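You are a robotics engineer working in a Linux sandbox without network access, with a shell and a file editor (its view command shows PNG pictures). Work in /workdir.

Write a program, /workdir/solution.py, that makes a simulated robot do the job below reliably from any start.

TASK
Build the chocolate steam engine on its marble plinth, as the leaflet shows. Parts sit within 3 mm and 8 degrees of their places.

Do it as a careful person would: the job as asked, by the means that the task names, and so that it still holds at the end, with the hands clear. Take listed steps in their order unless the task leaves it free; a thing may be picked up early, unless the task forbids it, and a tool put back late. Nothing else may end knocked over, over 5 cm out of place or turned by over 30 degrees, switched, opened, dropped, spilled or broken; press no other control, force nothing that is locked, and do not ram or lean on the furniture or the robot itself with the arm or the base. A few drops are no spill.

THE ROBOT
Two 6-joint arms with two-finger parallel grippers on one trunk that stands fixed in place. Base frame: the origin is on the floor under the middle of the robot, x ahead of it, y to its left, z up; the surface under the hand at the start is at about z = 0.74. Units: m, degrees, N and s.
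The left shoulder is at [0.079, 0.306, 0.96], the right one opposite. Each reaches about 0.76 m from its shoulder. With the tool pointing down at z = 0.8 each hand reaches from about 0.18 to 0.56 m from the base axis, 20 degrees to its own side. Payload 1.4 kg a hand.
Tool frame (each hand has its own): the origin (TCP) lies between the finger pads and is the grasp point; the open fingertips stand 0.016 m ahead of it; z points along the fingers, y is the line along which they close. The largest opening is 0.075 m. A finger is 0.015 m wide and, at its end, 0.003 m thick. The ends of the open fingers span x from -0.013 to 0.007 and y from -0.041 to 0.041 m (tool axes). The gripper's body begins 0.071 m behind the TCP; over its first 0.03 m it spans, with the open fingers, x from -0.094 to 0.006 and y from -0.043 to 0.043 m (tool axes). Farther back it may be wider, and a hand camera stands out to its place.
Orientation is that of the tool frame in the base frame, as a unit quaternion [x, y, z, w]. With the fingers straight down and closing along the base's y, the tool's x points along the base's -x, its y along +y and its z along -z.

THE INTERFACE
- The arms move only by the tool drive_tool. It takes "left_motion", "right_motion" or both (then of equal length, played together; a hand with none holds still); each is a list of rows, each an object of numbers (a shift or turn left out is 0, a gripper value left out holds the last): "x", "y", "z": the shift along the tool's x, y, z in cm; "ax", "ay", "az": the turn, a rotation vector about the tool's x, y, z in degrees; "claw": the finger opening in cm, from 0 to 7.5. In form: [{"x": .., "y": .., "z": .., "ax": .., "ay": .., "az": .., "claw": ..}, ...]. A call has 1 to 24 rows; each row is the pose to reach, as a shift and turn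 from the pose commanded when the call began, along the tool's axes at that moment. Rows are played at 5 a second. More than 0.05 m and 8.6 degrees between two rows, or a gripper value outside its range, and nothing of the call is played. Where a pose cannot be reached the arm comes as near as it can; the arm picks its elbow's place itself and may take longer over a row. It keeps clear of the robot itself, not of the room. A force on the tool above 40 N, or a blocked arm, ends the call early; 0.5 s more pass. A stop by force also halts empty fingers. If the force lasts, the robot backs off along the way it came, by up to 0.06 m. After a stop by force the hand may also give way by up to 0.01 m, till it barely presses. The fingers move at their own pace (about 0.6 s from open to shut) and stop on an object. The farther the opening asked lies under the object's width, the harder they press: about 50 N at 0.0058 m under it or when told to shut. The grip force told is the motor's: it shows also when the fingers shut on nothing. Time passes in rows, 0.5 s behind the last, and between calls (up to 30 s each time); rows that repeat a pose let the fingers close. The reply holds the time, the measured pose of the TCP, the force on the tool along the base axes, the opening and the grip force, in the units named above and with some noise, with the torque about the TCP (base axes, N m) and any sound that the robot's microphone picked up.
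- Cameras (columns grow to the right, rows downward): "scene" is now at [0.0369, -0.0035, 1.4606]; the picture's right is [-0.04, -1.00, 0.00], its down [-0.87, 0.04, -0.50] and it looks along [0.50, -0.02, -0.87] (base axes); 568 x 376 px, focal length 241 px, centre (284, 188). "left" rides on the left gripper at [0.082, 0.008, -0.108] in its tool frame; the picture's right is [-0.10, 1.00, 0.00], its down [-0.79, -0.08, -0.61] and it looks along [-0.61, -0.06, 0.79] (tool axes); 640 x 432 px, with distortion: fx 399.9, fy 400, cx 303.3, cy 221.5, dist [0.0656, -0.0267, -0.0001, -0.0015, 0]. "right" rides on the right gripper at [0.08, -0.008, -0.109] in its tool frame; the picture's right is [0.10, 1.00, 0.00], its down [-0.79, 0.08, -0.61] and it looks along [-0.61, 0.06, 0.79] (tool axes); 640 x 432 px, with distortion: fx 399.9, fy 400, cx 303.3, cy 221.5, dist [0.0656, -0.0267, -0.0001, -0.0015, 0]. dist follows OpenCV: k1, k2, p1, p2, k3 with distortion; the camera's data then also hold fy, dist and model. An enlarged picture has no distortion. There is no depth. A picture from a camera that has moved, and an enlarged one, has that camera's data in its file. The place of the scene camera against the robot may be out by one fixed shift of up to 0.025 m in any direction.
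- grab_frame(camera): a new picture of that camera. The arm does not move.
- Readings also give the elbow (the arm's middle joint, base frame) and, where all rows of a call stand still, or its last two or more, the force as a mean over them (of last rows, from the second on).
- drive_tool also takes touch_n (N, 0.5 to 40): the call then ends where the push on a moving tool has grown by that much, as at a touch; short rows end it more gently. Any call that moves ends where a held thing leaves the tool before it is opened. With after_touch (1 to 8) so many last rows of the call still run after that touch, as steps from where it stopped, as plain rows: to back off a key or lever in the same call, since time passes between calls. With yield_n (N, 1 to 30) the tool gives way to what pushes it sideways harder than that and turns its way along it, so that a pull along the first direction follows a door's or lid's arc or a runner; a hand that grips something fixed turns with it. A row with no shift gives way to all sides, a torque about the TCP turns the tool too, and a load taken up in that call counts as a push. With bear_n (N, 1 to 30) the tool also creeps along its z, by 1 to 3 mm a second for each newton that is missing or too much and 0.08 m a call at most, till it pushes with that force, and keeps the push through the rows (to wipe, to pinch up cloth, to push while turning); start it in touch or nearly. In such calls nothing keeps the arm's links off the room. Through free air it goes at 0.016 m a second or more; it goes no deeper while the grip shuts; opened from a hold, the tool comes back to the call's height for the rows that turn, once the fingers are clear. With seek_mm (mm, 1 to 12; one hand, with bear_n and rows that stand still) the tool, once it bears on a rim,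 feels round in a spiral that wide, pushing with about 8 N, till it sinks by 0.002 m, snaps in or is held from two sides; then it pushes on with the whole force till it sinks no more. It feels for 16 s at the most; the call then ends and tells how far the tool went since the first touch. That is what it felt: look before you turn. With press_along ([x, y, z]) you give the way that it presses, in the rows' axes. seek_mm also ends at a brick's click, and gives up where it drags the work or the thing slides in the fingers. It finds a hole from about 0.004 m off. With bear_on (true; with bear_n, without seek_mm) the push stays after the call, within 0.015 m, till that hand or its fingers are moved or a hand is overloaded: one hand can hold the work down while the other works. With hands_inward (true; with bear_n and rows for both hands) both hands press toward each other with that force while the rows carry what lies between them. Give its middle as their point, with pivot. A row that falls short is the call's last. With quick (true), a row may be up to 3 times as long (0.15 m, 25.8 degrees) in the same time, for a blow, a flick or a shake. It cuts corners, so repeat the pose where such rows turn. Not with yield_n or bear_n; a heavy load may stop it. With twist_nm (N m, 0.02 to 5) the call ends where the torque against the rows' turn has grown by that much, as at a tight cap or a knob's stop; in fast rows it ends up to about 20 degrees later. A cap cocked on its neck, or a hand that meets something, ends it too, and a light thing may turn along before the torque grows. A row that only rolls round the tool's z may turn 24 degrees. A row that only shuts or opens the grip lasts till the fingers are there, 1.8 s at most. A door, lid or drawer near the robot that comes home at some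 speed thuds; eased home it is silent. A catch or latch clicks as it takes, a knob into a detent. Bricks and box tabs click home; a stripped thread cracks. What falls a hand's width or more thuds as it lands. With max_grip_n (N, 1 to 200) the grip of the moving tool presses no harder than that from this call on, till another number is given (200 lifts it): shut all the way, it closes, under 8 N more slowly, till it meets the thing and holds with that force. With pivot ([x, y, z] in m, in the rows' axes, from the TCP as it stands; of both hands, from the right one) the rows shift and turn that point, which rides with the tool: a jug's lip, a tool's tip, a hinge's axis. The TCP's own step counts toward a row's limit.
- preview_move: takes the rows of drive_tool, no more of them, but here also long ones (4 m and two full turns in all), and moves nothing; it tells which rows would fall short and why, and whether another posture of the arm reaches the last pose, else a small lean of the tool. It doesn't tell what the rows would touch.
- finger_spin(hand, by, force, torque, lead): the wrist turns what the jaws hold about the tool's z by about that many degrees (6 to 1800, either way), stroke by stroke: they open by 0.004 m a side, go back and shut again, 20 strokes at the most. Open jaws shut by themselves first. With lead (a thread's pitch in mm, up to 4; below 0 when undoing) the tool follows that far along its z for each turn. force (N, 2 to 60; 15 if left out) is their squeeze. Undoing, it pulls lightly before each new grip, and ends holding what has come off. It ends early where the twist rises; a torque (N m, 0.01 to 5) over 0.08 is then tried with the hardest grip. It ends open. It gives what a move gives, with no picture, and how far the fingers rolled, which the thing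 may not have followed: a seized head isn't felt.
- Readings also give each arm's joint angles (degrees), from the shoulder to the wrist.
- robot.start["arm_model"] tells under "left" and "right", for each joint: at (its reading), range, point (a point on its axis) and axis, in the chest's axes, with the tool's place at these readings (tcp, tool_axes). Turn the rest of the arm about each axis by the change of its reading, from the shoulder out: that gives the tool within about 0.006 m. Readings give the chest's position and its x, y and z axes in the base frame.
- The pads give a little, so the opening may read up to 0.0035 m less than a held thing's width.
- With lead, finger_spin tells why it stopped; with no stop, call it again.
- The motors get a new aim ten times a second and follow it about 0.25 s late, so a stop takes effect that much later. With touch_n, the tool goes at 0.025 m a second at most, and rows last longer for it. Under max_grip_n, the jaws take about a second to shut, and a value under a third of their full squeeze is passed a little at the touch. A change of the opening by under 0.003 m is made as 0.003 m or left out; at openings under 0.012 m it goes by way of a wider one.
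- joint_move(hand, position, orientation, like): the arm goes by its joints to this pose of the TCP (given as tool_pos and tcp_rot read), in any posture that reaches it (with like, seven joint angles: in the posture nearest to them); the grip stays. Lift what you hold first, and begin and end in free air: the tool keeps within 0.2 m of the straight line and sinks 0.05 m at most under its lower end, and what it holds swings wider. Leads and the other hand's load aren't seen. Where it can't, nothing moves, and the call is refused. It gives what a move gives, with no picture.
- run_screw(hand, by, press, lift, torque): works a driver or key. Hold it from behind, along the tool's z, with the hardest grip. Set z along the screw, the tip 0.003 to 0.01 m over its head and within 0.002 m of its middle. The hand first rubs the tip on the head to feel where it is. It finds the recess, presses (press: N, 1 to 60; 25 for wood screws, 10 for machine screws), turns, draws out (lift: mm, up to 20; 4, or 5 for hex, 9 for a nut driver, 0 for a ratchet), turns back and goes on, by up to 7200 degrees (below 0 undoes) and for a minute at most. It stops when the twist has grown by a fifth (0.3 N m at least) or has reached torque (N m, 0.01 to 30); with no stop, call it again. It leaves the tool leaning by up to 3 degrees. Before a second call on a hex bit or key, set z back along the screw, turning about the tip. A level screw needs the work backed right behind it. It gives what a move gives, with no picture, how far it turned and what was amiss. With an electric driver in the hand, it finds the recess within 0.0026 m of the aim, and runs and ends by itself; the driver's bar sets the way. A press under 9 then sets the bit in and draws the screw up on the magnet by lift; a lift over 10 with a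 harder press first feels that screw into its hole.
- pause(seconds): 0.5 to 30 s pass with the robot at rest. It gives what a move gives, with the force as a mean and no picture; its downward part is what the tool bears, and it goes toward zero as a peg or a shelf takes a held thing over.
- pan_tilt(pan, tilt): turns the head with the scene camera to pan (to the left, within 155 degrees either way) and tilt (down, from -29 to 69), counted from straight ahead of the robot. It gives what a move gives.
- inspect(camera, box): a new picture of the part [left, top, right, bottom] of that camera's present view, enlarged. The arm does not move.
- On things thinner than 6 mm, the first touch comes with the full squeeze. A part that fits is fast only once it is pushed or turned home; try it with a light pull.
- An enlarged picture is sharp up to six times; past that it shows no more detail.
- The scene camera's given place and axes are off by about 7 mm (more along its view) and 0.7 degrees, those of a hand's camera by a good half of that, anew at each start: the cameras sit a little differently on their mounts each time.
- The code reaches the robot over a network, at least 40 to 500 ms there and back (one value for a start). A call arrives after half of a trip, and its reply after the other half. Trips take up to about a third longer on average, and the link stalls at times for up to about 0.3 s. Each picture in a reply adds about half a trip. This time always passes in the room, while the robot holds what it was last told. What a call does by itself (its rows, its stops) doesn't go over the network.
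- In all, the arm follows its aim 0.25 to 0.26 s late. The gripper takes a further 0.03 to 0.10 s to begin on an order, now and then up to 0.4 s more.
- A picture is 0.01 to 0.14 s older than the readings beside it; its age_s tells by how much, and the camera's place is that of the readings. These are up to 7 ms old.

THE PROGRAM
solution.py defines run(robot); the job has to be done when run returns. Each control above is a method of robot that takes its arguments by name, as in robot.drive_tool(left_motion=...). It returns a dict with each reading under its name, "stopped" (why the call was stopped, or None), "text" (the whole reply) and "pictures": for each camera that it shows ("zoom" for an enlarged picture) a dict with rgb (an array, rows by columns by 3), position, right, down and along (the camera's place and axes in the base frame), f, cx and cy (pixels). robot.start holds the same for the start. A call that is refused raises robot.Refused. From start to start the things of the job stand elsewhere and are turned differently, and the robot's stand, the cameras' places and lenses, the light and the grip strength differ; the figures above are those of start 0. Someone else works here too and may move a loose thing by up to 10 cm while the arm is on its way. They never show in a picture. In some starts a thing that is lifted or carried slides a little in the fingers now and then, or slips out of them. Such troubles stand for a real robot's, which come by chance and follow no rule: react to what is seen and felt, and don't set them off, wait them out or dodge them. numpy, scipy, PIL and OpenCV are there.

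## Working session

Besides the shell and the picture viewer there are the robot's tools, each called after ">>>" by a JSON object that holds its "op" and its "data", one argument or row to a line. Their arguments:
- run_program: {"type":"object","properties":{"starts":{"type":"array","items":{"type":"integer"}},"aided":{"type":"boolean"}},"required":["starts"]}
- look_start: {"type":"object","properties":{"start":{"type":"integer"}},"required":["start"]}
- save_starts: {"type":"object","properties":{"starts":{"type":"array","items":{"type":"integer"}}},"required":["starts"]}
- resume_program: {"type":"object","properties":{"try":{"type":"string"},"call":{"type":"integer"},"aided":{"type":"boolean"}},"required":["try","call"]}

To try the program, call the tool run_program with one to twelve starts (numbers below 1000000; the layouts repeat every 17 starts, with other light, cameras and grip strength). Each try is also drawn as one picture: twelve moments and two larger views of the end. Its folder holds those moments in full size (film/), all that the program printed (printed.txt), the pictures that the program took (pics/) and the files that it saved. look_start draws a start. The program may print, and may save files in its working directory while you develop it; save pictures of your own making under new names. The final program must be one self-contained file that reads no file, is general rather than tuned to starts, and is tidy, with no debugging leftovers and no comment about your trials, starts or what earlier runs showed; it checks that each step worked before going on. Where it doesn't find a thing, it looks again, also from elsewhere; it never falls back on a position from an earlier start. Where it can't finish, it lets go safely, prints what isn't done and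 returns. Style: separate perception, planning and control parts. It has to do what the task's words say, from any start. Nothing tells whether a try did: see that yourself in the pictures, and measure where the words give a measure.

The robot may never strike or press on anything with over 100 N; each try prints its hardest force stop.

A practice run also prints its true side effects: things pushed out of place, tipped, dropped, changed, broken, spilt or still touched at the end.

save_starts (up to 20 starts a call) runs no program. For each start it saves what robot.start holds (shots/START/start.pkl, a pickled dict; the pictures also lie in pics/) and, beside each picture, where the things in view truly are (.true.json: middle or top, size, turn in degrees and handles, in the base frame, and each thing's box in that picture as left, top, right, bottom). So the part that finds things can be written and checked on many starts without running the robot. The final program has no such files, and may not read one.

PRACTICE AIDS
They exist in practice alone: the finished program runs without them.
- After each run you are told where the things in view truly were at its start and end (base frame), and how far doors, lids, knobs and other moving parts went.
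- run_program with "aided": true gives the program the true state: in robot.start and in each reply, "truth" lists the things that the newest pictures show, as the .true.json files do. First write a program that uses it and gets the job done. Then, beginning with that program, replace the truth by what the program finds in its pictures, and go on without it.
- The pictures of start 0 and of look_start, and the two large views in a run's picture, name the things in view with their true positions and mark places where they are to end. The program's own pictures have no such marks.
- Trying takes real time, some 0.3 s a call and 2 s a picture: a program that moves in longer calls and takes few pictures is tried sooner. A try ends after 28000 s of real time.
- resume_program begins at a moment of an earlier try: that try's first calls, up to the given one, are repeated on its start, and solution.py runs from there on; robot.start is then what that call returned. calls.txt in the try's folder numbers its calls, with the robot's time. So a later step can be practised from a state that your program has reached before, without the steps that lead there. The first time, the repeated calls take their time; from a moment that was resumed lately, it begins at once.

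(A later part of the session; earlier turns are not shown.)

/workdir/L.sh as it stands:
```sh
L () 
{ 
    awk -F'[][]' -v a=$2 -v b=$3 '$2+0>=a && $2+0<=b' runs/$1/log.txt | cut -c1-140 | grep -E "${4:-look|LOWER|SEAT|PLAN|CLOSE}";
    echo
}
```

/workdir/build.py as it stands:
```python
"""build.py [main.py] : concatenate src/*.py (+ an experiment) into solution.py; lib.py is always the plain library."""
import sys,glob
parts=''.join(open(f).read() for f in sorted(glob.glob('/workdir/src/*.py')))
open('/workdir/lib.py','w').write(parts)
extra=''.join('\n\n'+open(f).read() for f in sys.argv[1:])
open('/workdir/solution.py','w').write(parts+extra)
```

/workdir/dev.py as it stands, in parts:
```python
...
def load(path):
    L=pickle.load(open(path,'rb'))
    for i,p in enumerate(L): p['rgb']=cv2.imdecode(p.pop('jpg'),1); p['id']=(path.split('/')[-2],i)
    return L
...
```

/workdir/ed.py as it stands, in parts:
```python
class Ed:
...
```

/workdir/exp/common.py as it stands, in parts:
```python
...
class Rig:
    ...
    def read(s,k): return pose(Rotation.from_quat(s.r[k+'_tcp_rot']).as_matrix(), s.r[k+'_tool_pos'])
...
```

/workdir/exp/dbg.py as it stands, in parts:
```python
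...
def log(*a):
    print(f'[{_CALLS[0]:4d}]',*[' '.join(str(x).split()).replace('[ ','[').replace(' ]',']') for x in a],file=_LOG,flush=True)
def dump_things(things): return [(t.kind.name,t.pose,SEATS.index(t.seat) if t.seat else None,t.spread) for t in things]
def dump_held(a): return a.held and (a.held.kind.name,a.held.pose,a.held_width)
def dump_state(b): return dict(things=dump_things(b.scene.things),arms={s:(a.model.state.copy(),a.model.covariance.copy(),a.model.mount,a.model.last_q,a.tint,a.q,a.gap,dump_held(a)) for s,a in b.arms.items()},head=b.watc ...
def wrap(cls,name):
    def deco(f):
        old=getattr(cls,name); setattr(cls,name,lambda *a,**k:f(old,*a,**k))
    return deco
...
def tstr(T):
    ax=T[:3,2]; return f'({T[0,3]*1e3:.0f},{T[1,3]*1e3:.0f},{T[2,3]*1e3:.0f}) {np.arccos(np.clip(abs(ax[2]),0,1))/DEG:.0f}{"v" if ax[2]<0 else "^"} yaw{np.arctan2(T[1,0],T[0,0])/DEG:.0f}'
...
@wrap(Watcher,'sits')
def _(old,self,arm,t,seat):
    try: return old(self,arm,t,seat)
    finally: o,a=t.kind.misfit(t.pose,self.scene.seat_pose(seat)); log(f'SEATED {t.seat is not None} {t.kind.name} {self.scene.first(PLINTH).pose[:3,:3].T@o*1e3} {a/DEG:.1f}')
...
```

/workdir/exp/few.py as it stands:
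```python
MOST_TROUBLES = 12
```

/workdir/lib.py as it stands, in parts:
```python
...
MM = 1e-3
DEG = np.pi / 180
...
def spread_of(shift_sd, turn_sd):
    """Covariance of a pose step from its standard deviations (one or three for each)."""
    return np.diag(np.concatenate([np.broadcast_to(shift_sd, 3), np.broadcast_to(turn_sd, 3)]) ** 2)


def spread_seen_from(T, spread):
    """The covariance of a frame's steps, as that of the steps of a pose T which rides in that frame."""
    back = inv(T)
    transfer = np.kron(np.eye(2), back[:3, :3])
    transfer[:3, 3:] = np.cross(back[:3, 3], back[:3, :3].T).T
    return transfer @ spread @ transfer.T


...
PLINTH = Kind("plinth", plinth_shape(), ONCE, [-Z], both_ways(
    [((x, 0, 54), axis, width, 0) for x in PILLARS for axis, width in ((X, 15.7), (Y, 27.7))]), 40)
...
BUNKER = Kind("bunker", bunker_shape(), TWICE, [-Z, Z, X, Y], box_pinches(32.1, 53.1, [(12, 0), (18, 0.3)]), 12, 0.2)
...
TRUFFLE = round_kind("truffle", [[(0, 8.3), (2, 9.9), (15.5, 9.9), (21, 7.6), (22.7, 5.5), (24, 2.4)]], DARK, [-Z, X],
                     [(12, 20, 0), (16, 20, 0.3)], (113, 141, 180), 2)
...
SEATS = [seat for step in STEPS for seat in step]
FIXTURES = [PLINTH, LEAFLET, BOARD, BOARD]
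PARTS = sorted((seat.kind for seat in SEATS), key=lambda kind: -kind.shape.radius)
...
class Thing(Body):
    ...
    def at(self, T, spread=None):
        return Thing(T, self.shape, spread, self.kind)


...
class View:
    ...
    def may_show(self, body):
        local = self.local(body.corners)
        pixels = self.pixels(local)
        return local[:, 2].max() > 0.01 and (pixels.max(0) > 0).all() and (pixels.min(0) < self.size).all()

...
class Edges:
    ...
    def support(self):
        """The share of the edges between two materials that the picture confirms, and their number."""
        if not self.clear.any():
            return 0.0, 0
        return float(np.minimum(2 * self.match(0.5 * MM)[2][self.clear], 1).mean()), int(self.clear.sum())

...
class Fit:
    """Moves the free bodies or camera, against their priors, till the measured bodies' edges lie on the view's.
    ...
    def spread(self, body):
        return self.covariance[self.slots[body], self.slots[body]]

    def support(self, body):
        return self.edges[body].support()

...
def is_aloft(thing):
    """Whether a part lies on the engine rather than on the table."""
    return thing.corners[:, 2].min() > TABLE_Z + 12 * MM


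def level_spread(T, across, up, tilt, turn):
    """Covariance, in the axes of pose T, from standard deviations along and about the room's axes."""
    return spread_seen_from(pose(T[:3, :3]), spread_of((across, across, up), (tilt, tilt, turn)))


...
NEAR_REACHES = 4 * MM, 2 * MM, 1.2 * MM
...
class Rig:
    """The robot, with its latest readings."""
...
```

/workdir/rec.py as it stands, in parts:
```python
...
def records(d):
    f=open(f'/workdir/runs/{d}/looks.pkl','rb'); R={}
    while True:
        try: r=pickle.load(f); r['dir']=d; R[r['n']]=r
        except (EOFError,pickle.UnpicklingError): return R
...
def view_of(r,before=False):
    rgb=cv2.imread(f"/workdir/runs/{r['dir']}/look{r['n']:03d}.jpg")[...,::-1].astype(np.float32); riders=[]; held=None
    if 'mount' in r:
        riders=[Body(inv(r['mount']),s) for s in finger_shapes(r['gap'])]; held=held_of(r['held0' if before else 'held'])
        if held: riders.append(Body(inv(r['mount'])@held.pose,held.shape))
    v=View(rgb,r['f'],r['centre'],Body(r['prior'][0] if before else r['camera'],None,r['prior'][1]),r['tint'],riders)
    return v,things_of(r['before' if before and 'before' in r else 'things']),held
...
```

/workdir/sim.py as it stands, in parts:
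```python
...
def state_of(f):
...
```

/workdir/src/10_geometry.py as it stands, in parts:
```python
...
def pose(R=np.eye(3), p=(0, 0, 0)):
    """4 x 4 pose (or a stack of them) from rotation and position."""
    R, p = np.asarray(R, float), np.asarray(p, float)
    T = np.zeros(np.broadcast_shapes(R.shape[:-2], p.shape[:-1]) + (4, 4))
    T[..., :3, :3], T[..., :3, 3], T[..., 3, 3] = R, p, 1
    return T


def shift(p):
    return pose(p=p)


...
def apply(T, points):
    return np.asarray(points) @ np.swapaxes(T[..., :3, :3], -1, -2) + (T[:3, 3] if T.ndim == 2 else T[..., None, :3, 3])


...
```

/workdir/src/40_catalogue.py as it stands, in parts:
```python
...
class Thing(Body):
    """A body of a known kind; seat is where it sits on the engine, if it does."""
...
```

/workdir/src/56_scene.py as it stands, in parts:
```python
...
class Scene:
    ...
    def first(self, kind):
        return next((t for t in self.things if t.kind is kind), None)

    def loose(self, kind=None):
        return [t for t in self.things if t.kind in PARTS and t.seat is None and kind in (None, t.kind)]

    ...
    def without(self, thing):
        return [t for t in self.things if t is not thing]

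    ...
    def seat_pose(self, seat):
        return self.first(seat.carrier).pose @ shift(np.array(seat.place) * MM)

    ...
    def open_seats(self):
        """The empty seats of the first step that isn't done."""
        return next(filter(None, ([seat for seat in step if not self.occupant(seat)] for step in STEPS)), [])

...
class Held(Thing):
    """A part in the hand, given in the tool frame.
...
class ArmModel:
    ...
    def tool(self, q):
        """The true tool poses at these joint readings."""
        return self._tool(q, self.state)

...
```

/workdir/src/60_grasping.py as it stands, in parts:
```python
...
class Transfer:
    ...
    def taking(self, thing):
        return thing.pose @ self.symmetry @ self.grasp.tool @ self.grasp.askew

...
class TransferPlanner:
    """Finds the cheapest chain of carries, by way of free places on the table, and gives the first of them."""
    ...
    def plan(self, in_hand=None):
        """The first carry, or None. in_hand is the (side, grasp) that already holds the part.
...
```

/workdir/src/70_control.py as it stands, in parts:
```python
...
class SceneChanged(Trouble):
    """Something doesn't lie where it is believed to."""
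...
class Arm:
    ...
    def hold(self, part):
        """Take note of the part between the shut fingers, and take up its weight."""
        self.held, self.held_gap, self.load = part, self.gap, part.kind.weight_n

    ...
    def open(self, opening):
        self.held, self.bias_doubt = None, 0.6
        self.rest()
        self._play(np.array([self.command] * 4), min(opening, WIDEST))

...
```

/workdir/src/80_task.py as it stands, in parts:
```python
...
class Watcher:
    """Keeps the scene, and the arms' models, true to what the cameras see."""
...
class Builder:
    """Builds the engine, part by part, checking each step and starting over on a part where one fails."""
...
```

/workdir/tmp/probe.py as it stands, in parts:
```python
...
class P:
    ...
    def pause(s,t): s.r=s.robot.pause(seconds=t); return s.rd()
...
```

```bash
cd /workdir && sed -i 's/a.held_width/a.held_gap/' exp/dbg.py && cat >> exp/dbg.py <<'E'
@wrap(TransferPlanner,'plan_shift')
def _(old,self,*a): p=old(self,*a); log('SLIDE',self.kind.name,p and f'{p.side} cost {p.cost:.1f} w{p.grasp.width*1e3:.0f}+{p.grasp.spare*1e3:.0f} {tstr(p.taking(self.thing))}'); return p
@wrap(Arm,'open')
def _(old,self,o): T=self.tool; old(self,o); log(f'OPEN {o*1e3:.1f} gap {self.gap*1e3:.1f} moved {(self.tool-T)[:3,3]*1e3}')
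@wrap(Arm,'close')
def _(old,self,f): f<5 and log(f'FROM gap {self.gap*1e3:.1f}'); old(self,f)
@wrap(Watcher,'look_into')
def _(old,self,arm,seat): r=old(self,arm,seat); log('LOOKINTO',seat.kind.name,r); return r
# ---- comparison with the truth, in aided runs only (never fed back)
_KEY={'plinth':'plinth','wheelset':'wheelset','footplate':'footplate','boiler':'boiler','funnel':'funnel','steam dome':'steam dome','sand dome':'sand dome','cab':'chocolate cab','roof':'roof','bunker':'bunker','truffle':'truffle','lamp':'lamp'}
def _truth():
    t=_B[0].watcher.head.rig.readings.get('truth'); return (t['things'] if isinstance(t,dict) else t) or []
def _true(kind,near): 
    c=[t for t in _truth() if _KEY[kind.name] in t['name']]; return min(c,key=lambda t:np.linalg.norm(np.array(t['centre'])-near),default=None)
def true_offset(seat,believed):
    sc=_B[0].scene; car=sc.first(seat.carrier); a=_true(car.kind,car.centre)
    if not a: return ''
    off=np.array(a['centre'])-car.centre; want=apply(sc.seat_pose(seat),seat.kind.shape.centre); b=_true(seat.kind,believed+off)
    if not b: return ''
    R=sc.first(PLINTH).pose[:3,:3].T
    return f"TRUE {seat.kind.name} {R@(np.array(b['centre'])-off-want)*1e3} t{b['tilt']} believed {R@(believed-want)*1e3}"
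_SEAT=[None]
@wrap(Builder,'fit')
def _(old,self,arm,seat,g): _SEAT[0]=seat; return old(self,arm,seat,g)
@wrap(Builder,'lower')
def _(old,self,arm,goal,entry):
    r=old(self,arm,goal,entry)
    if _truth(): log('HELD',true_offset(_SEAT[0],apply(arm.tool,arm.held.centre)))
    return r
@wrap(Watcher,'sits')
def _(old,self,arm,t,seat,*a):
    r=old(self,arm,t,seat,*a)
    if _truth(): log('LEFT',true_offset(seat,t.centre))
    return r
E
python3 - <<'E'
import re
p='/workdir/exp/dbg.py'; t=open(p).read()
t=t.replace("def _(old,self,arm,t,seat):\n    try: return old(self,arm,t,seat)","def _(old,self,arm,t,seat,*a):\n    try: return old(self,arm,t,seat,*a)")
open(p,'w').write(t)
E
cat > exp/resume.py <<'E'
# ---- development add-on: go on from a saved state
Rig.frame_size=lambda self,c: np.array((568,376) if c=='scene' else (640,432))
_K={k.name:k for k in FIXTURES+PARTS}
@wrap(Builder,'__init__')
def _(old,self,robot):
    robot.start=dict(robot.pause(seconds=0.5)); old(self,robot)
    S=pickle.load(open(open('/workdir/tmp/resume.txt').read().strip(),'rb'))
    self.scene.things=[Thing(T,_K[n].shape,sp,_K[n],None if s is None else SEATS[s]) for n,T,s,sp in S['things']]
    for side,(state,cov,mount,last_q,tint,q,gap,held) in S['arms'].items():
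        a=self.arms[side]; m=a.model; m.state,m.covariance,m.mount,m.last_q,m.mount_measured,a.tint,a.bias_doubt=state,cov,mount,last_q,True,tint,0.9
        if held: a.hold(Held(held[1],_K[held[0]].shape,kind=_K[held[0]],anchor=held[1],width=max(held[2]+MM,20*MM*(held[0]=='truffle'))))
    self.failures,self.active,self.uncalibrated,self.sited=S['failures'],self.arms.get(S['active']),[],True
    if self.active: self.origin=self.active.tool@self.active.held.pose if self.active.held else None
    Watcher.measure_hand=lambda *a:True
    rec=Builder.recover; first=[1]
    Builder.recover=lambda s,t: first.pop() if first else rec(s,t)
E
python3 build.py exp/dbg.py exp/few.py exp/resume.py && cat > tmp/t.py <<'E'
from sim import *
for f in ('0857','0881','0911'):
    sc,models=state_of(f'runs/030_start31/state{f}.pkl'); t=sc.loose(TRUFFLE)[0]; seats=sc.open_seats(); t0=time.time()
    p=TransferPlanner(sc,models,t,seats).plan(); R=sc.first(PLINTH).pose[:3,:3].T
    print(f,R@t.pose[:3,2],p and (p.side,p.cost,p.taking_cost,p.grasp.spare,bool(p.seat),R@p.taking(t)[:3,1],R@p.taking(t)[:3,2]),time.time()-t0)
E
python3 -c "exec(open('tmp/t.py').read())"; ls runs/030_start31/state07* runs/030_start25/state08*
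```

```text
0857 [-0.14  0.5   0.86] ('left', 17.500441302919526, 3.159348249435425, 0.005, False, array([-0.88, -0.45,  0.12]), array([-0.29,  0.32, -0.9 ])) 15.310916900634766
0881 [-0.02  0.73  0.69] None 9.189152479171753
0911 [0.   0.71 0.7 ] None 8.90544080734253
runs/030_start25/state0811.pkl
runs/030_start25/state0830.pkl
runs/030_start25/state0852.pkl
runs/030_start25/state0893.pkl
runs/030_start31/state0721.pkl
runs/030_start31/state0741.pkl
runs/030_start31/state0785.pkl
```

```bash
cd /workdir && cat > tmp/t.py <<'E'
from rec import *
R=records('030_start31')
def show(tag,t,b): print(tag,(t.centre-b.centre)*1e3,'axis',t.pose[:3,2],round(np.arccos(t.pose[2,2])/DEG))
for ns in ((141,142,143),(160,161,162),(169,170,171),(172,173,174)):
    V=[view_of(R[n]) for n in ns]; T=V[0][1]; b=[t for t in T if t.kind is BUNKER][0]
    t=[t for t in T if t.kind is TRUFFLE and not t.seat][0]; others=[x for x in T if x is not t]; show(f'{ns} start',t,b)
    for v,_,_ in V:
        u=t.at(t.pose,level_spread(t.pose,3*MM,3*MM,15*DEG,15*DEG)); f=Fit(v,[x for x in others if v.may_show(x)]+[u],[u],[u],reaches=NEAR_REACHES); show(f'   single {f.support(u)}',u,b)
    for rnd in range(3):
        t.spread=spread_seen_from(shift(-t.shape.centre),spread_of(3*MM,15*DEG))
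        for v,_,_ in V:
            f=Fit(v,[x for x in others if v.may_show(x)]+[t],[t],[t],reaches=NEAR_REACHES[min(rnd,1):]); t.spread=4*f.spread(t)
        show('   joint',t,b)
E
python3 -c "exec(open('tmp/t.py').read())"; . ./L.sh; L 030_start31 857 936 "look|ident" | cut -c1-60 | tr '\n' ' '
```

```text
(141, 142, 143) start [12.09  0.02 12.96] axis [-0. -0.  1.] 0
   single (0.8087840624407328, 75) [15.11 -1.6  14.65] axis [ 0.05 -0.19  0.98] 11
   single (0.35737504478896365, 64) [12.73 -1.56 14.51] axis [0.04 0.03 1.  ] 3
   single (0.9368185021992044, 81) [16.89 -2.17 12.49] axis [0.4  0.04 0.91] 24
   joint [15.3  -1.73 14.22] axis [0.32 0.06 0.94] 19
   joint [15.52 -1.72 14.17] axis [0.62 0.01 0.78] 38
   joint [15.63 -1.74 13.97] axis [0.66 0.01 0.75] 41
(160, 161, 162) start [12.62 -0.49 17.67] axis [0.5  0.14 0.86] 31
   single (0.7145138890441295, 102) [15.34 -0.35 13.37] axis [0.69 0.21 0.69] 46
   single (0.4897973913959835, 85) [13.12 -1.31 17.12] axis [0.54 0.26 0.8 ] 37
   single (0.8507784433631952, 83) [15.43 -2.   13.63] axis [0.66 0.02 0.75] 41
   joint [13.81 -2.17 15.11] axis [0.7  0.12 0.71] 45
   joint [14.05 -1.98 15.13] axis [0.66 0.06 0.75] 42
   joint [14.12 -1.89 15.07] axis [0.61 0.03 0.79] 38
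(169, 170, 171) start [16.72 -1.59 11.22] axis [0.73 0.04 0.68] 47
   single (0.8716494819373815, 81) [17.38 -1.47 10.19] axis [0.72 0.05 0.69] 46
   single (0.9694122607099783, 61) [17.43 -2.74 13.17] axis [0.65 0.   0.76] 41
   single (0.7364383133240362, 81) [14.25 -1.83 15.04] axis [0.61 0.08 0.79] 38
   joint [14.26 -1.97 15.09] axis [0.66 0.03 0.75] 42
   joint [14.23 -1.99 15.14] axis [0.66 0.03 0.75] 42
   joint [14.25 -1.98 15.07] axis [0.66 0.03 0.75] 42
(172, 173, 174) start [14.89 -1.11 16.32] axis [0.62 0.1  0.78] 39
   single (0.8553085586536144, 95) [16.18 -2.24 11.99] axis [0.73 0.02 0.68] 47
   single (0.8316087882139279, 95) [16.08 -2.29 11.99] axis [0.74 0.03 0.67] 48
   single (0.7825830389742153, 78) [14.46 -0.92 17.4 ] axis [0.57 0.1  0.82] 35
   joint [14.83 -2.14 14.9 ] axis [0.65 0.04 0.76] 41
   joint [15.   -2.16 14.36] axis [0.69 0.04 0.72] 44
   joint [14.95 -2.14 14.43] axis [0.67 0.04 0.74] 42
[ 857] look159 d=1.1mm 0.3deg sup 0.94   [ 862] look160 d=0.7mm 0.3deg sup 0.88   [ 866] look161 d=0.9mm 0.4deg sup 0.90 truf:0.55/74  [ 871] look162 d=2.9mm 0.3deg sup 0.95   [ 871] identified truffle [4.3 -1.6 -6.] 17.8 views 3 [ 885] look164 d=0.7mm 0.3deg sup 0.93   [ 890] look165 d=1.4mm 0.2deg sup 0.92   [ 895] look166 d=1.0mm 0.2deg sup 0.96   [ 898] look167 d=0.0mm 0.0deg sup 0.95   [ 903] look168 d=0.6mm 0.2deg sup 0.92   [ 907] look169 d=2.5mm 0.2deg sup 0.93   [ 911] look170 d=1.4mm 0.3deg sup 0.88   [ 915] look171 d=1.1mm 0.2deg sup 0.89   [ 919] look172 d=2.2mm 0.3deg sup 0.91   [ 919] identified truffle [-1.8 0.5 -0.9] 2.1 views 2 [ 922] look173 d=0.2mm 0.0deg sup 0.91   [ 926] look174 d=1.4mm 0.2deg sup 0.91   [ 931] look175 d=0.9mm 0.1deg sup 0.93   [ 936] look176 d=1.1mm 0.2deg sup 0.90    
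```

```bash
cd /workdir && cat > tmp/e.py <<'E'
exec(open('/workdir/ed.py').read())
with Ed('56_scene.py') as R:
    R('''def borne_out(view, thing, others):''','''def triangulate(views, thing, others):
    """Refine a part's pose from several views together, where no floor under it tells how far off it is."""
    for _ in range(3):
        thing.spread = spread_seen_from(shift(-thing.shape.centre), spread_of(3 * MM, 15 * DEG))
        for view in views:
            shown = [t for t in others if view.may_show(t)] + [thing]
            thing.spread = 4 * Fit(view, shown, [thing], [thing], reaches=NEAR_REACHES).spread(thing)
    thing.spread = spread_seen_from(shift(-thing.shape.centre), spread_of(0.7 * MM, 2 * DEG))


def borne_out(view, thing, others):''')
with Ed('80_task.py') as R:
    R('''                if plain and way_up_seen and borne_out(view, best, others) > 0.55:
''','''                if plain and way_up_seen and borne_out(view, best, others) > 0.55 and not is_aloft(thing):
''')
    R('''            raise SceneChanged(f"the {thing.kind.name} is not where it was")

    def examine''','''            raise SceneChanged(f"the {thing.kind.name} is not where it was")
        if is_aloft(thing):
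            triangulate(earlier, thing, others)

    def examine''')
E
python3 tmp/e.py; python3 build.py exp/dbg.py exp/few.py exp/resume.py && cat > tmp/t.py <<'E'
from sim import *
R=records('030_start31')
sc,models=state_of(f'runs/030_start31/state0911.pkl'); t=sc.loose(TRUFFLE)[0]; seats=sc.open_seats(); t0=time.time(); b=sc.first(BUNKER)
triangulate([view_of(R[n])[0] for n in (169,170,171,172)],t,sc.without(t)); print((t.centre-b.centre)*1e3,t.pose[:3,2],time.time()-t0)
p=TransferPlanner(sc,models,t,seats).plan(); R=sc.first(PLINTH).pose[:3,:3].T
print(R@t.pose[:3,2],p and (p.side,p.cost,p.taking_cost,p.grasp.spare,bool(p.seat),R@p.taking(t)[:3,1],R@p.taking(t)[:3,2]),time.time()-t0)
E
python3 -c "exec(open('tmp/t.py').read())"; sed -n '/^def spread_seen_from/,/^$/p;/^def spread_of/,/^$/p' src/10_geometry.py
```

```text
[14.36 -2.23 14.74] [0.68 0.03 0.73] 0.42238521575927734
[-0.03  0.68  0.73] ('left', 21.729657497406006, 4.863614559173584, 0.01, True, array([-0.99, -0.14,  0.09]), array([-0.12,  0.28, -0.95])) 14.333486318588257
```

```bash
cd /workdir && ls && wc -l src/*.py && awk 'length>120' src/*.py | head && cat exp/dbg.py && cat exp/resume.py exp/few.py && cat brief.sh L.sh dry.sh
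```

```text
L.sh
S.sh
adjust.py
brief.sh
build.py
colfit.py
dev.py
dimfit.py
dims.json
dry.sh
ed.py
exp
finger.json
grid.py
lib.py
models0.py
mont.py
old
pics
rec.py
runs
shots
show.py
sim.py
solution.py
src
start0
tmp
    89 src/10_geometry.py
    68 src/20_kinematics.py
   164 src/30_solids.py
   293 src/40_catalogue.py
   189 src/50_pictures.py
   188 src/52_fitting.py
   221 src/54_finding.py
   371 src/56_scene.py
   388 src/60_grasping.py
    99 src/62_paths.py
    72 src/64_sliding.py
   275 src/70_control.py
   616 src/80_task.py
  3033 total
# ---- development add-on: logging and overlays
import time, pickle, traceback
_T0=time.process_time(); _LOG=open('log.txt','w'); _REC=open('looks.pkl','wb'); _N=[0]; _B=[None]; _CALLS=[0]
np.set_printoptions(precision=1,suppress=True,linewidth=200)
_U=np.r_[[1e3]*3,[1/DEG]*3]
def log(*a):
    print(f'[{_CALLS[0]:4d}]',*[' '.join(str(x).split()).replace('[ ','[').replace(' ]',']') for x in a],file=_LOG,flush=True)
def dump_things(things): return [(t.kind.name,t.pose,SEATS.index(t.seat) if t.seat else None,t.spread) for t in things]
def dump_held(a): return a.held and (a.held.kind.name,a.held.pose,a.held_gap)
def dump_state(b): return dict(things=dump_things(b.scene.things),arms={s:(a.model.state.copy(),a.model.covariance.copy(),a.model.mount,a.model.last_q,a.tint,a.q,a.gap,dump_held(a)) for s,a in b.arms.items()},head=b.watcher.head.camera and b.watcher.head.camera.pose,failures=list(b.failures),active=b.active and b.active.side)
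def wrap(cls,name):
    def deco(f):
        old=getattr(cls,name); setattr(cls,name,lambda *a,**k:f(old,*a,**k))
    return deco
def record(view,**k):
    _N[0]+=1; cv2.imwrite(f'look{_N[0]:03d}.jpg',np.clip(view.raw+.5,0,255).astype(np.uint8)[...,::-1],[cv2.IMWRITE_JPEG_QUALITY,96,cv2.IMWRITE_JPEG_SAMPLING_FACTOR,cv2.IMWRITE_JPEG_SAMPLING_FACTOR_444])
    pickle.dump(dict(n=_N[0],f=view.f,centre=view.middle+.5,tint=view.table_colour[:2],prior=view.prior,camera=view.camera.pose,things=dump_things(_B[0].scene.things),**k),_REC); _REC.flush()
@wrap(View,'__init__')
def _(old,self,rgb,*a): old(self,rgb,*a); self.raw=rgb; self.prior=(self.camera.pose,self.camera.spread)
@wrap(Builder,'__init__')
def _(old,self,robot): old(self,robot); _B[0]=self
@wrap(Rig,'call')
def _(old,self,control,**k):
    _CALLS[0]+=1; r=old(self,control,**k)
    if r.get('stopped') or 'as far as' in r.get('text',''): log('STOP',r.get('stopped'),[l for l in r['text'].split('\n') if 'as far' in l])
    for l in r.get('text','').split('\n'):
        if 'sound' in l.lower() or 'heard' in l.lower(): log('SOUND',l)
    return r
@wrap(Trouble,'__init__')
def _(old,self,*a): old(self,*a); a and log('TROUBLE',*a)
_lh=locate_held; _lb=locate_body; _H=[None]
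def locate_body(*a,**k): r=_lb(*a,**k); _H[0]=(round(r[0],2),r[1]); return r
@wrap(Watcher,'look')
def _(old,self,arm,*a,**k):
    before=arm.tool; g=dump_held(arm); T=dump_things(self.scene.things); view,fit=old(self,arm,*a,**k)
    record(view,before=T,held0=g,held=dump_held(arm),gap=arm.gap,mount=arm.model.mount,side=arm.side,q=arm.q)
    d=pose_step(inv(before)@arm.tool)*_U
    s=' '.join(f'{t.kind.name[:4]}:{fit.support(t)[0]:.2f}/{fit.support(t)[1]}' for t in fit.edges if fit.support(t)[1]>25 and fit.support(t)[0]<.55) if fit else 'NO FIT'
    h=f'held {_H[0][0]:.2f}/{_H[0][1]} {pose_step(arm.held.pose@inv(g[1]))*_U}' if arm.held and g else ''
    log(f' look{_N[0]} d={np.linalg.norm(d[:3]):.1f}mm {np.linalg.norm(d[3:]):.1f}deg sup {fit.overall_support(fit.edges)[0] if fit else 0:.2f}',s,h); return view,fit
@wrap(Head,'view')
def _(old,self): v=old(self); self.last=v; return v
@wrap(Watcher,'survey')
def _(old,self,*a):
    old(self,*a); record(self.head.last); log(f'SURVEY{_N[0]} missing',[k.name for k in self.scene.missing(FIXTURES+PARTS)])
@wrap(Watcher,'measure_hand')
def _(old,self,arm): r=old(self,arm); log('mount',r,pose_step(inv(nominal_mount(arm.side))@arm.model.mount)*_U); return r
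def _F(a): return np.array(a._read("ft_force")).round()
@wrap(Arm,'settle')
def _(old,self,goal,across,up,point=PAD,*a,**k):
    n=_CALLS[0]; m0=self.miss(goal,point); r=old(self,goal,across,up,point,*a,**k); m=self.miss(goal,point)
    if _CALLS[0]>n: log(f'settle {r} n={_CALLS[0]-n} to {m[0]*1e3} {m[1]/DEG:.1f}')
    return r
@wrap(Arm,'travel')
def _(old,self,goal,*a,**k):
    old(self,goal,*a,**k); m=self.miss(self.model.tool(goal)); log(f'travel {self.side[0]} q={(goal/DEG).round().astype(int)} miss {m[0]*1e3} {m[1]/DEG:.1f}')
def tstr(T):
    ax=T[:3,2]; return f'({T[0,3]*1e3:.0f},{T[1,3]*1e3:.0f},{T[2,3]*1e3:.0f}) {np.arccos(np.clip(abs(ax[2]),0,1))/DEG:.0f}{"v" if ax[2]<0 else "^"} yaw{np.arctan2(T[1,0],T[0,0])/DEG:.0f}'
@wrap(TransferPlanner,'plan')
def _(old,self,in_hand=None):
    t0=time.process_time(); p=old(self,in_hand)
    log(f'PLAN {self.kind.name} {"in hand" if in_hand else tstr(self.thing.pose)} ->',p and f'{p.side[0]} cost {p.cost:.1f}/{p.taking_cost:.0f} w{p.grasp.width*1e3:.0f} {"seat%d"%SEATS.index(p.seat) if p.seat else "table"} {tstr(p.goal@p.grasp.tool)}'+('' if in_hand else f' from {tstr(p.taking(self.thing))}'),f'{time.process_time()-t0:.0f}s'); return p
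@wrap(Arm,'close')
def _(old,self,f): T=self.tool; old(self,f); log(f'CLOSE gap {self.gap*1e3:.1f} F {self._read("grasp_force")} moved {pose_step(inv(T)@self.tool)[:3]*1e3}')
@wrap(Arm,'line')
def _(old,self,goal,*a,**k):
    old(self,goal,*a,**k); m=self.miss(goal); log(f'line miss {m[0]*1e3} {m[1]/DEG:.1f} F={_F(self)}')
@wrap(Arm,'bear')
def _(old,self,load):
    T=self.tool; old(self,load)
    if load<0 or pose_gap(T,self.tool)[0]>1*MM: log(f'PRESS {load} went {(self.tool-T)[:3,3]*1e3} F={_F(self)}')
@wrap(Scene,'relocate_engine')
def _(old,self,v): r=old(self,v); log(f'ENGINE moved {r*1e3:.1f}'); return r
@wrap(Scene,'forget_unseen')
def _(old,self,v): T=list(self.things); old(self,v); log('FORGOT',[t.kind.name for t in T if t not in self.things])
@wrap(Watcher,'identify')
def _(old,self,arm,t):
    T=t.pose; n=_N[0]; old(self,arm,t); o,a=t.kind.misfit(t.pose,T); log(f'identified {t.kind.name} {o*1e3} {a/DEG:.1f} views {_N[0]-n}')
@wrap(Builder,'lower')
def _(old,self,arm,goal,entry):
    r=old(self,arm,goal,entry); o,a=arm.held.kind.misfit(arm.tool@arm.held.pose,goal()); log(f'LOWERED {r} {self.scene.first(PLINTH).pose[:3,:3].T@o*1e3} {a/DEG:.1f}'); return r
_js=judge_seating
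def judge_seating(view,scene,t,seat):
    r=_js(view,scene,t,seat); place=scene.seat_pose(seat)
    if r[0]<1: log('  verdict',t.kind.name,r[0],_H[0],r[1] is not None and _B[0].scene.first(PLINTH).pose[:3,:3].T@t.kind.misfit(r[1],place)[0]*1e3,r[1] is not None and round(t.kind.misfit(r[1],place)[1]/DEG))
    return r
@wrap(Builder,'straighten')
def _(old,self,t):
    P=self.scene.first(PLINTH).pose[:3,:3].T; log('STRAIGHTEN',t.kind.name,P@self.scene.drift(t)*1e3,round(self.scene.aside(t)*1e3,1)); old(self,t); log('STRAIGHTENED',t.kind.name,P@self.scene.drift(t)*1e3,round(self.scene.aside(t)*1e3,1))
@wrap(TransferPlanner,'plan_slide')
def _(old,self,*a): p=old(self,*a); log('SLIDE',self.kind.name,p and f'{p.side} cost {p.cost:.1f} w{p.grasp.width*1e3:.0f} {tstr(p.taking(self.thing))}'); return p
@wrap(Watcher,'sits')
def _(old,self,arm,t,seat,*a):
    try: return old(self,arm,t,seat,*a)
    finally: o,a=t.kind.misfit(t.pose,self.scene.seat_pose(seat)); log(f'SEATED {t.seat is not None} {t.kind.name} {self.scene.first(PLINTH).pose[:3,:3].T@o*1e3} {a/DEG:.1f}')
@wrap(Watcher,'inspect_engine')
def _(old,self,arm): log('INSPECT'); old(self,arm)
@wrap(Builder,'advance')
def _(old,self):
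    pickle.dump(dump_state(self),open(f'state{_CALLS[0]:04d}.pkl','wb')); old(self)
_bs=better_site
def better_site(scene,models):
    t0=time.process_time(); p=_bs(scene,models); P=scene.first(PLINTH).pose
    log('SITE',p and f'{p.side} cost {p.cost:.1f} w{p.grasp.width*1e3:.0f} {(p.goal-P)[:2,3]*1e3} {pose_step(inv(P)@p.goal)[5]/DEG:.0f}',f'{time.process_time()-t0:.0f}s'); return p
_ds=dragging_stroke
def dragging_stroke(model,thing,others):
    r=_ds(model,thing,others); log('STROKE',thing.kind.name,tstr(thing.pose),f'r {np.linalg.norm((thing.centre-ARM_BASE[model.side]-model.state[model.SHIFT])[:2])*1e3:.0f}',r and f'{tstr(r[0])} tip {(apply(r[0],FINGERTIP)-thing.centre)*1e3} q {model.joints(r[0])[0]/DEG} pull {r[1]*1e3}'); return r
_wd=way_down
def way_down(tool,balls,obstacles,lowest):
    r=_wd(tool,balls,obstacles,lowest)
    if r[1]>lowest+7*MM: log('NARROW',r[0]*1e3,round(r[1]*1e3),round(lowest*1e3))
    return r
@wrap(Watcher,'look_at_engine')
def _(old,self,arm,f):
    r=old(self,arm,f)
    if r[1]<100: log('  engine edges',r[1])
    return r
_run=run
def run(robot):
    try: _run(robot)
    except BaseException: traceback.print_exc(); log('CRASH',traceback.format_exc())
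    sc=_B[0].scene; log('DRIFTS',*[f'{t.kind.name[:3]} {sc.aside(t)*1e3:.1f}' for t in filter(None,map(sc.occupant,SEATS))])
    log('END open',[s.kind.name for s in SEATS if not _B[0].scene.occupant(s)],f'cpu {time.process_time()-_T0:.0f}')
def _guard(old,self,*a):
    try: return old(self,*a)
    except Trouble: raise
    except Exception: log('CRASH',traceback.format_exc()); raise
wrap(Builder,'advance')(_guard); wrap(Builder,'recover')(_guard)
@wrap(Scene,'fence')
def _(old,self,v): old(self,v); log('FENCE',[np.abs(b.corners[:,1]).min().round(2) for b in self.bounds[1:]])
@wrap(TransferPlanner,'plan_shift')
def _(old,self,*a): p=old(self,*a); log('SLIDE',self.kind.name,p and f'{p.side} cost {p.cost:.1f} w{p.grasp.width*1e3:.0f}+{p.grasp.spare*1e3:.0f} {tstr(p.taking(self.thing))}'); return p
@wrap(Arm,'open')
def _(old,self,o): T=self.tool; old(self,o); log(f'OPEN {o*1e3:.1f} gap {self.gap*1e3:.1f} moved {(self.tool-T)[:3,3]*1e3}')
@wrap(Arm,'close')
def _(old,self,f): f<5 and log(f'FROM gap {self.gap*1e3:.1f}'); old(self,f)
@wrap(Watcher,'look_into')
def _(old,self,arm,seat): r=old(self,arm,seat); log('LOOKINTO',seat.kind.name,r); return r
# ---- comparison with the truth, in aided runs only (never fed back)
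_KEY={'plinth':'plinth','wheelset':'wheelset','footplate':'footplate','boiler':'boiler','funnel':'funnel','steam dome':'steam dome','sand dome':'sand dome','cab':'chocolate cab','roof':'roof','bunker':'bunker','truffle':'truffle','lamp':'lamp'}
def _truth():
    t=_B[0].watcher.head.rig.readings.get('truth'); return (t['things'] if isinstance(t,dict) else t) or []
def _true(kind,near): 
    c=[t for t in _truth() if _KEY[kind.name] in t['name']]; return min(c,key=lambda t:np.linalg.norm(np.array(t['centre'])-near),default=None)
def true_offset(seat,believed):
    sc=_B[0].scene; car=sc.first(seat.carrier); a=_true(car.kind,car.centre)
    if not a: return ''
    off=np.array(a['centre'])-car.centre; want=apply(sc.seat_pose(seat),seat.kind.shape.centre); b=_true(seat.kind,believed+off)
    if not b: return ''
    R=sc.first(PLINTH).pose[:3,:3].T
    return f"TRUE {seat.kind.name} {R@(np.array(b['centre'])-off-want)*1e3} t{b['tilt']} believed {R@(believed-want)*1e3}"
_SEAT=[None]
@wrap(Builder,'fit')
def _(old,self,arm,seat,g): _SEAT[0]=seat; return old(self,arm,seat,g)
@wrap(Builder,'lower')
def _(old,self,arm,goal,entry):
    r=old(self,arm,goal,entry)
    if _truth(): log('HELD',true_offset(_SEAT[0],apply(arm.tool,arm.held.centre)))
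    return r
@wrap(Watcher,'sits')
def _(old,self,arm,t,seat,*a):
    r=old(self,arm,t,seat,*a)
    if _truth(): log('LEFT',true_offset(seat,t.centre))
    return r
# ---- development add-on: go on from a saved state
Rig.frame_size=lambda self,c: np.array((568,376) if c=='scene' else (640,432))
_K={k.name:k for k in FIXTURES+PARTS}
@wrap(Builder,'__init__')
def _(old,self,robot):
    robot.start=dict(robot.pause(seconds=0.5)); old(self,robot)
    S=pickle.load(open(open('/workdir/tmp/resume.txt').read().strip(),'rb'))
    self.scene.things=[Thing(T,_K[n].shape,sp,_K[n],None if s is None else SEATS[s]) for n,T,s,sp in S['things']]
    for side,(state,cov,mount,last_q,tint,q,gap,held) in S['arms'].items():
        a=self.arms[side]; m=a.model; m.state,m.covariance,m.mount,m.last_q,m.mount_measured,a.tint,a.bias_doubt=state,cov,mount,last_q,True,tint,0.9
        if held: a.hold(Held(held[1],_K[held[0]].shape,kind=_K[held[0]],anchor=held[1],width=max(held[2]+MM,20*MM*(held[0]=='truffle'))))
    self.failures,self.active,self.uncalibrated,self.sited=S['failures'],self.arms.get(S['active']),[],True
    if self.active: self.origin=self.active.tool@self.active.held.pose if self.active.held else None
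    Watcher.measure_hand=lambda *a:True
    rec=Builder.recover; first=[1]
    Builder.recover=lambda s,t: first.pop() if first else rec(s,t)
MOST_TROUBLES = 12
#!/bin/bash
# brief.sh RUN [pattern]
for d in /workdir/runs/$1*; do echo "== $(basename $d)"; grep -E "${2:-TROUBLE|SEATED|LOWERED|PRESS|STOP|SOUND|CRASH|END|SURVEY}" $d/log.txt | cut -c1-${3:-150}; done
L () 
{ 
    awk -F'[][]' -v a=$2 -v b=$3 '$2+0>=a && $2+0<=b' runs/$1/log.txt | cut -c1-140 | grep -E "${4:-look|LOWER|SEAT|PLAN|CLOSE}";
    echo
}
#!/bin/bash
# dry.sh "[starts a]" "[starts b]" only
cd /workdir
for k in 1 2; do timeout 560 python3 -c "import sys; sys.path.insert(0,'/workdir')
from sim import *
for s in ${!k}: dry(s,${3:-None})" > tmp/o$k 2>&1 & done; wait; cat tmp/o1 tmp/o2
```

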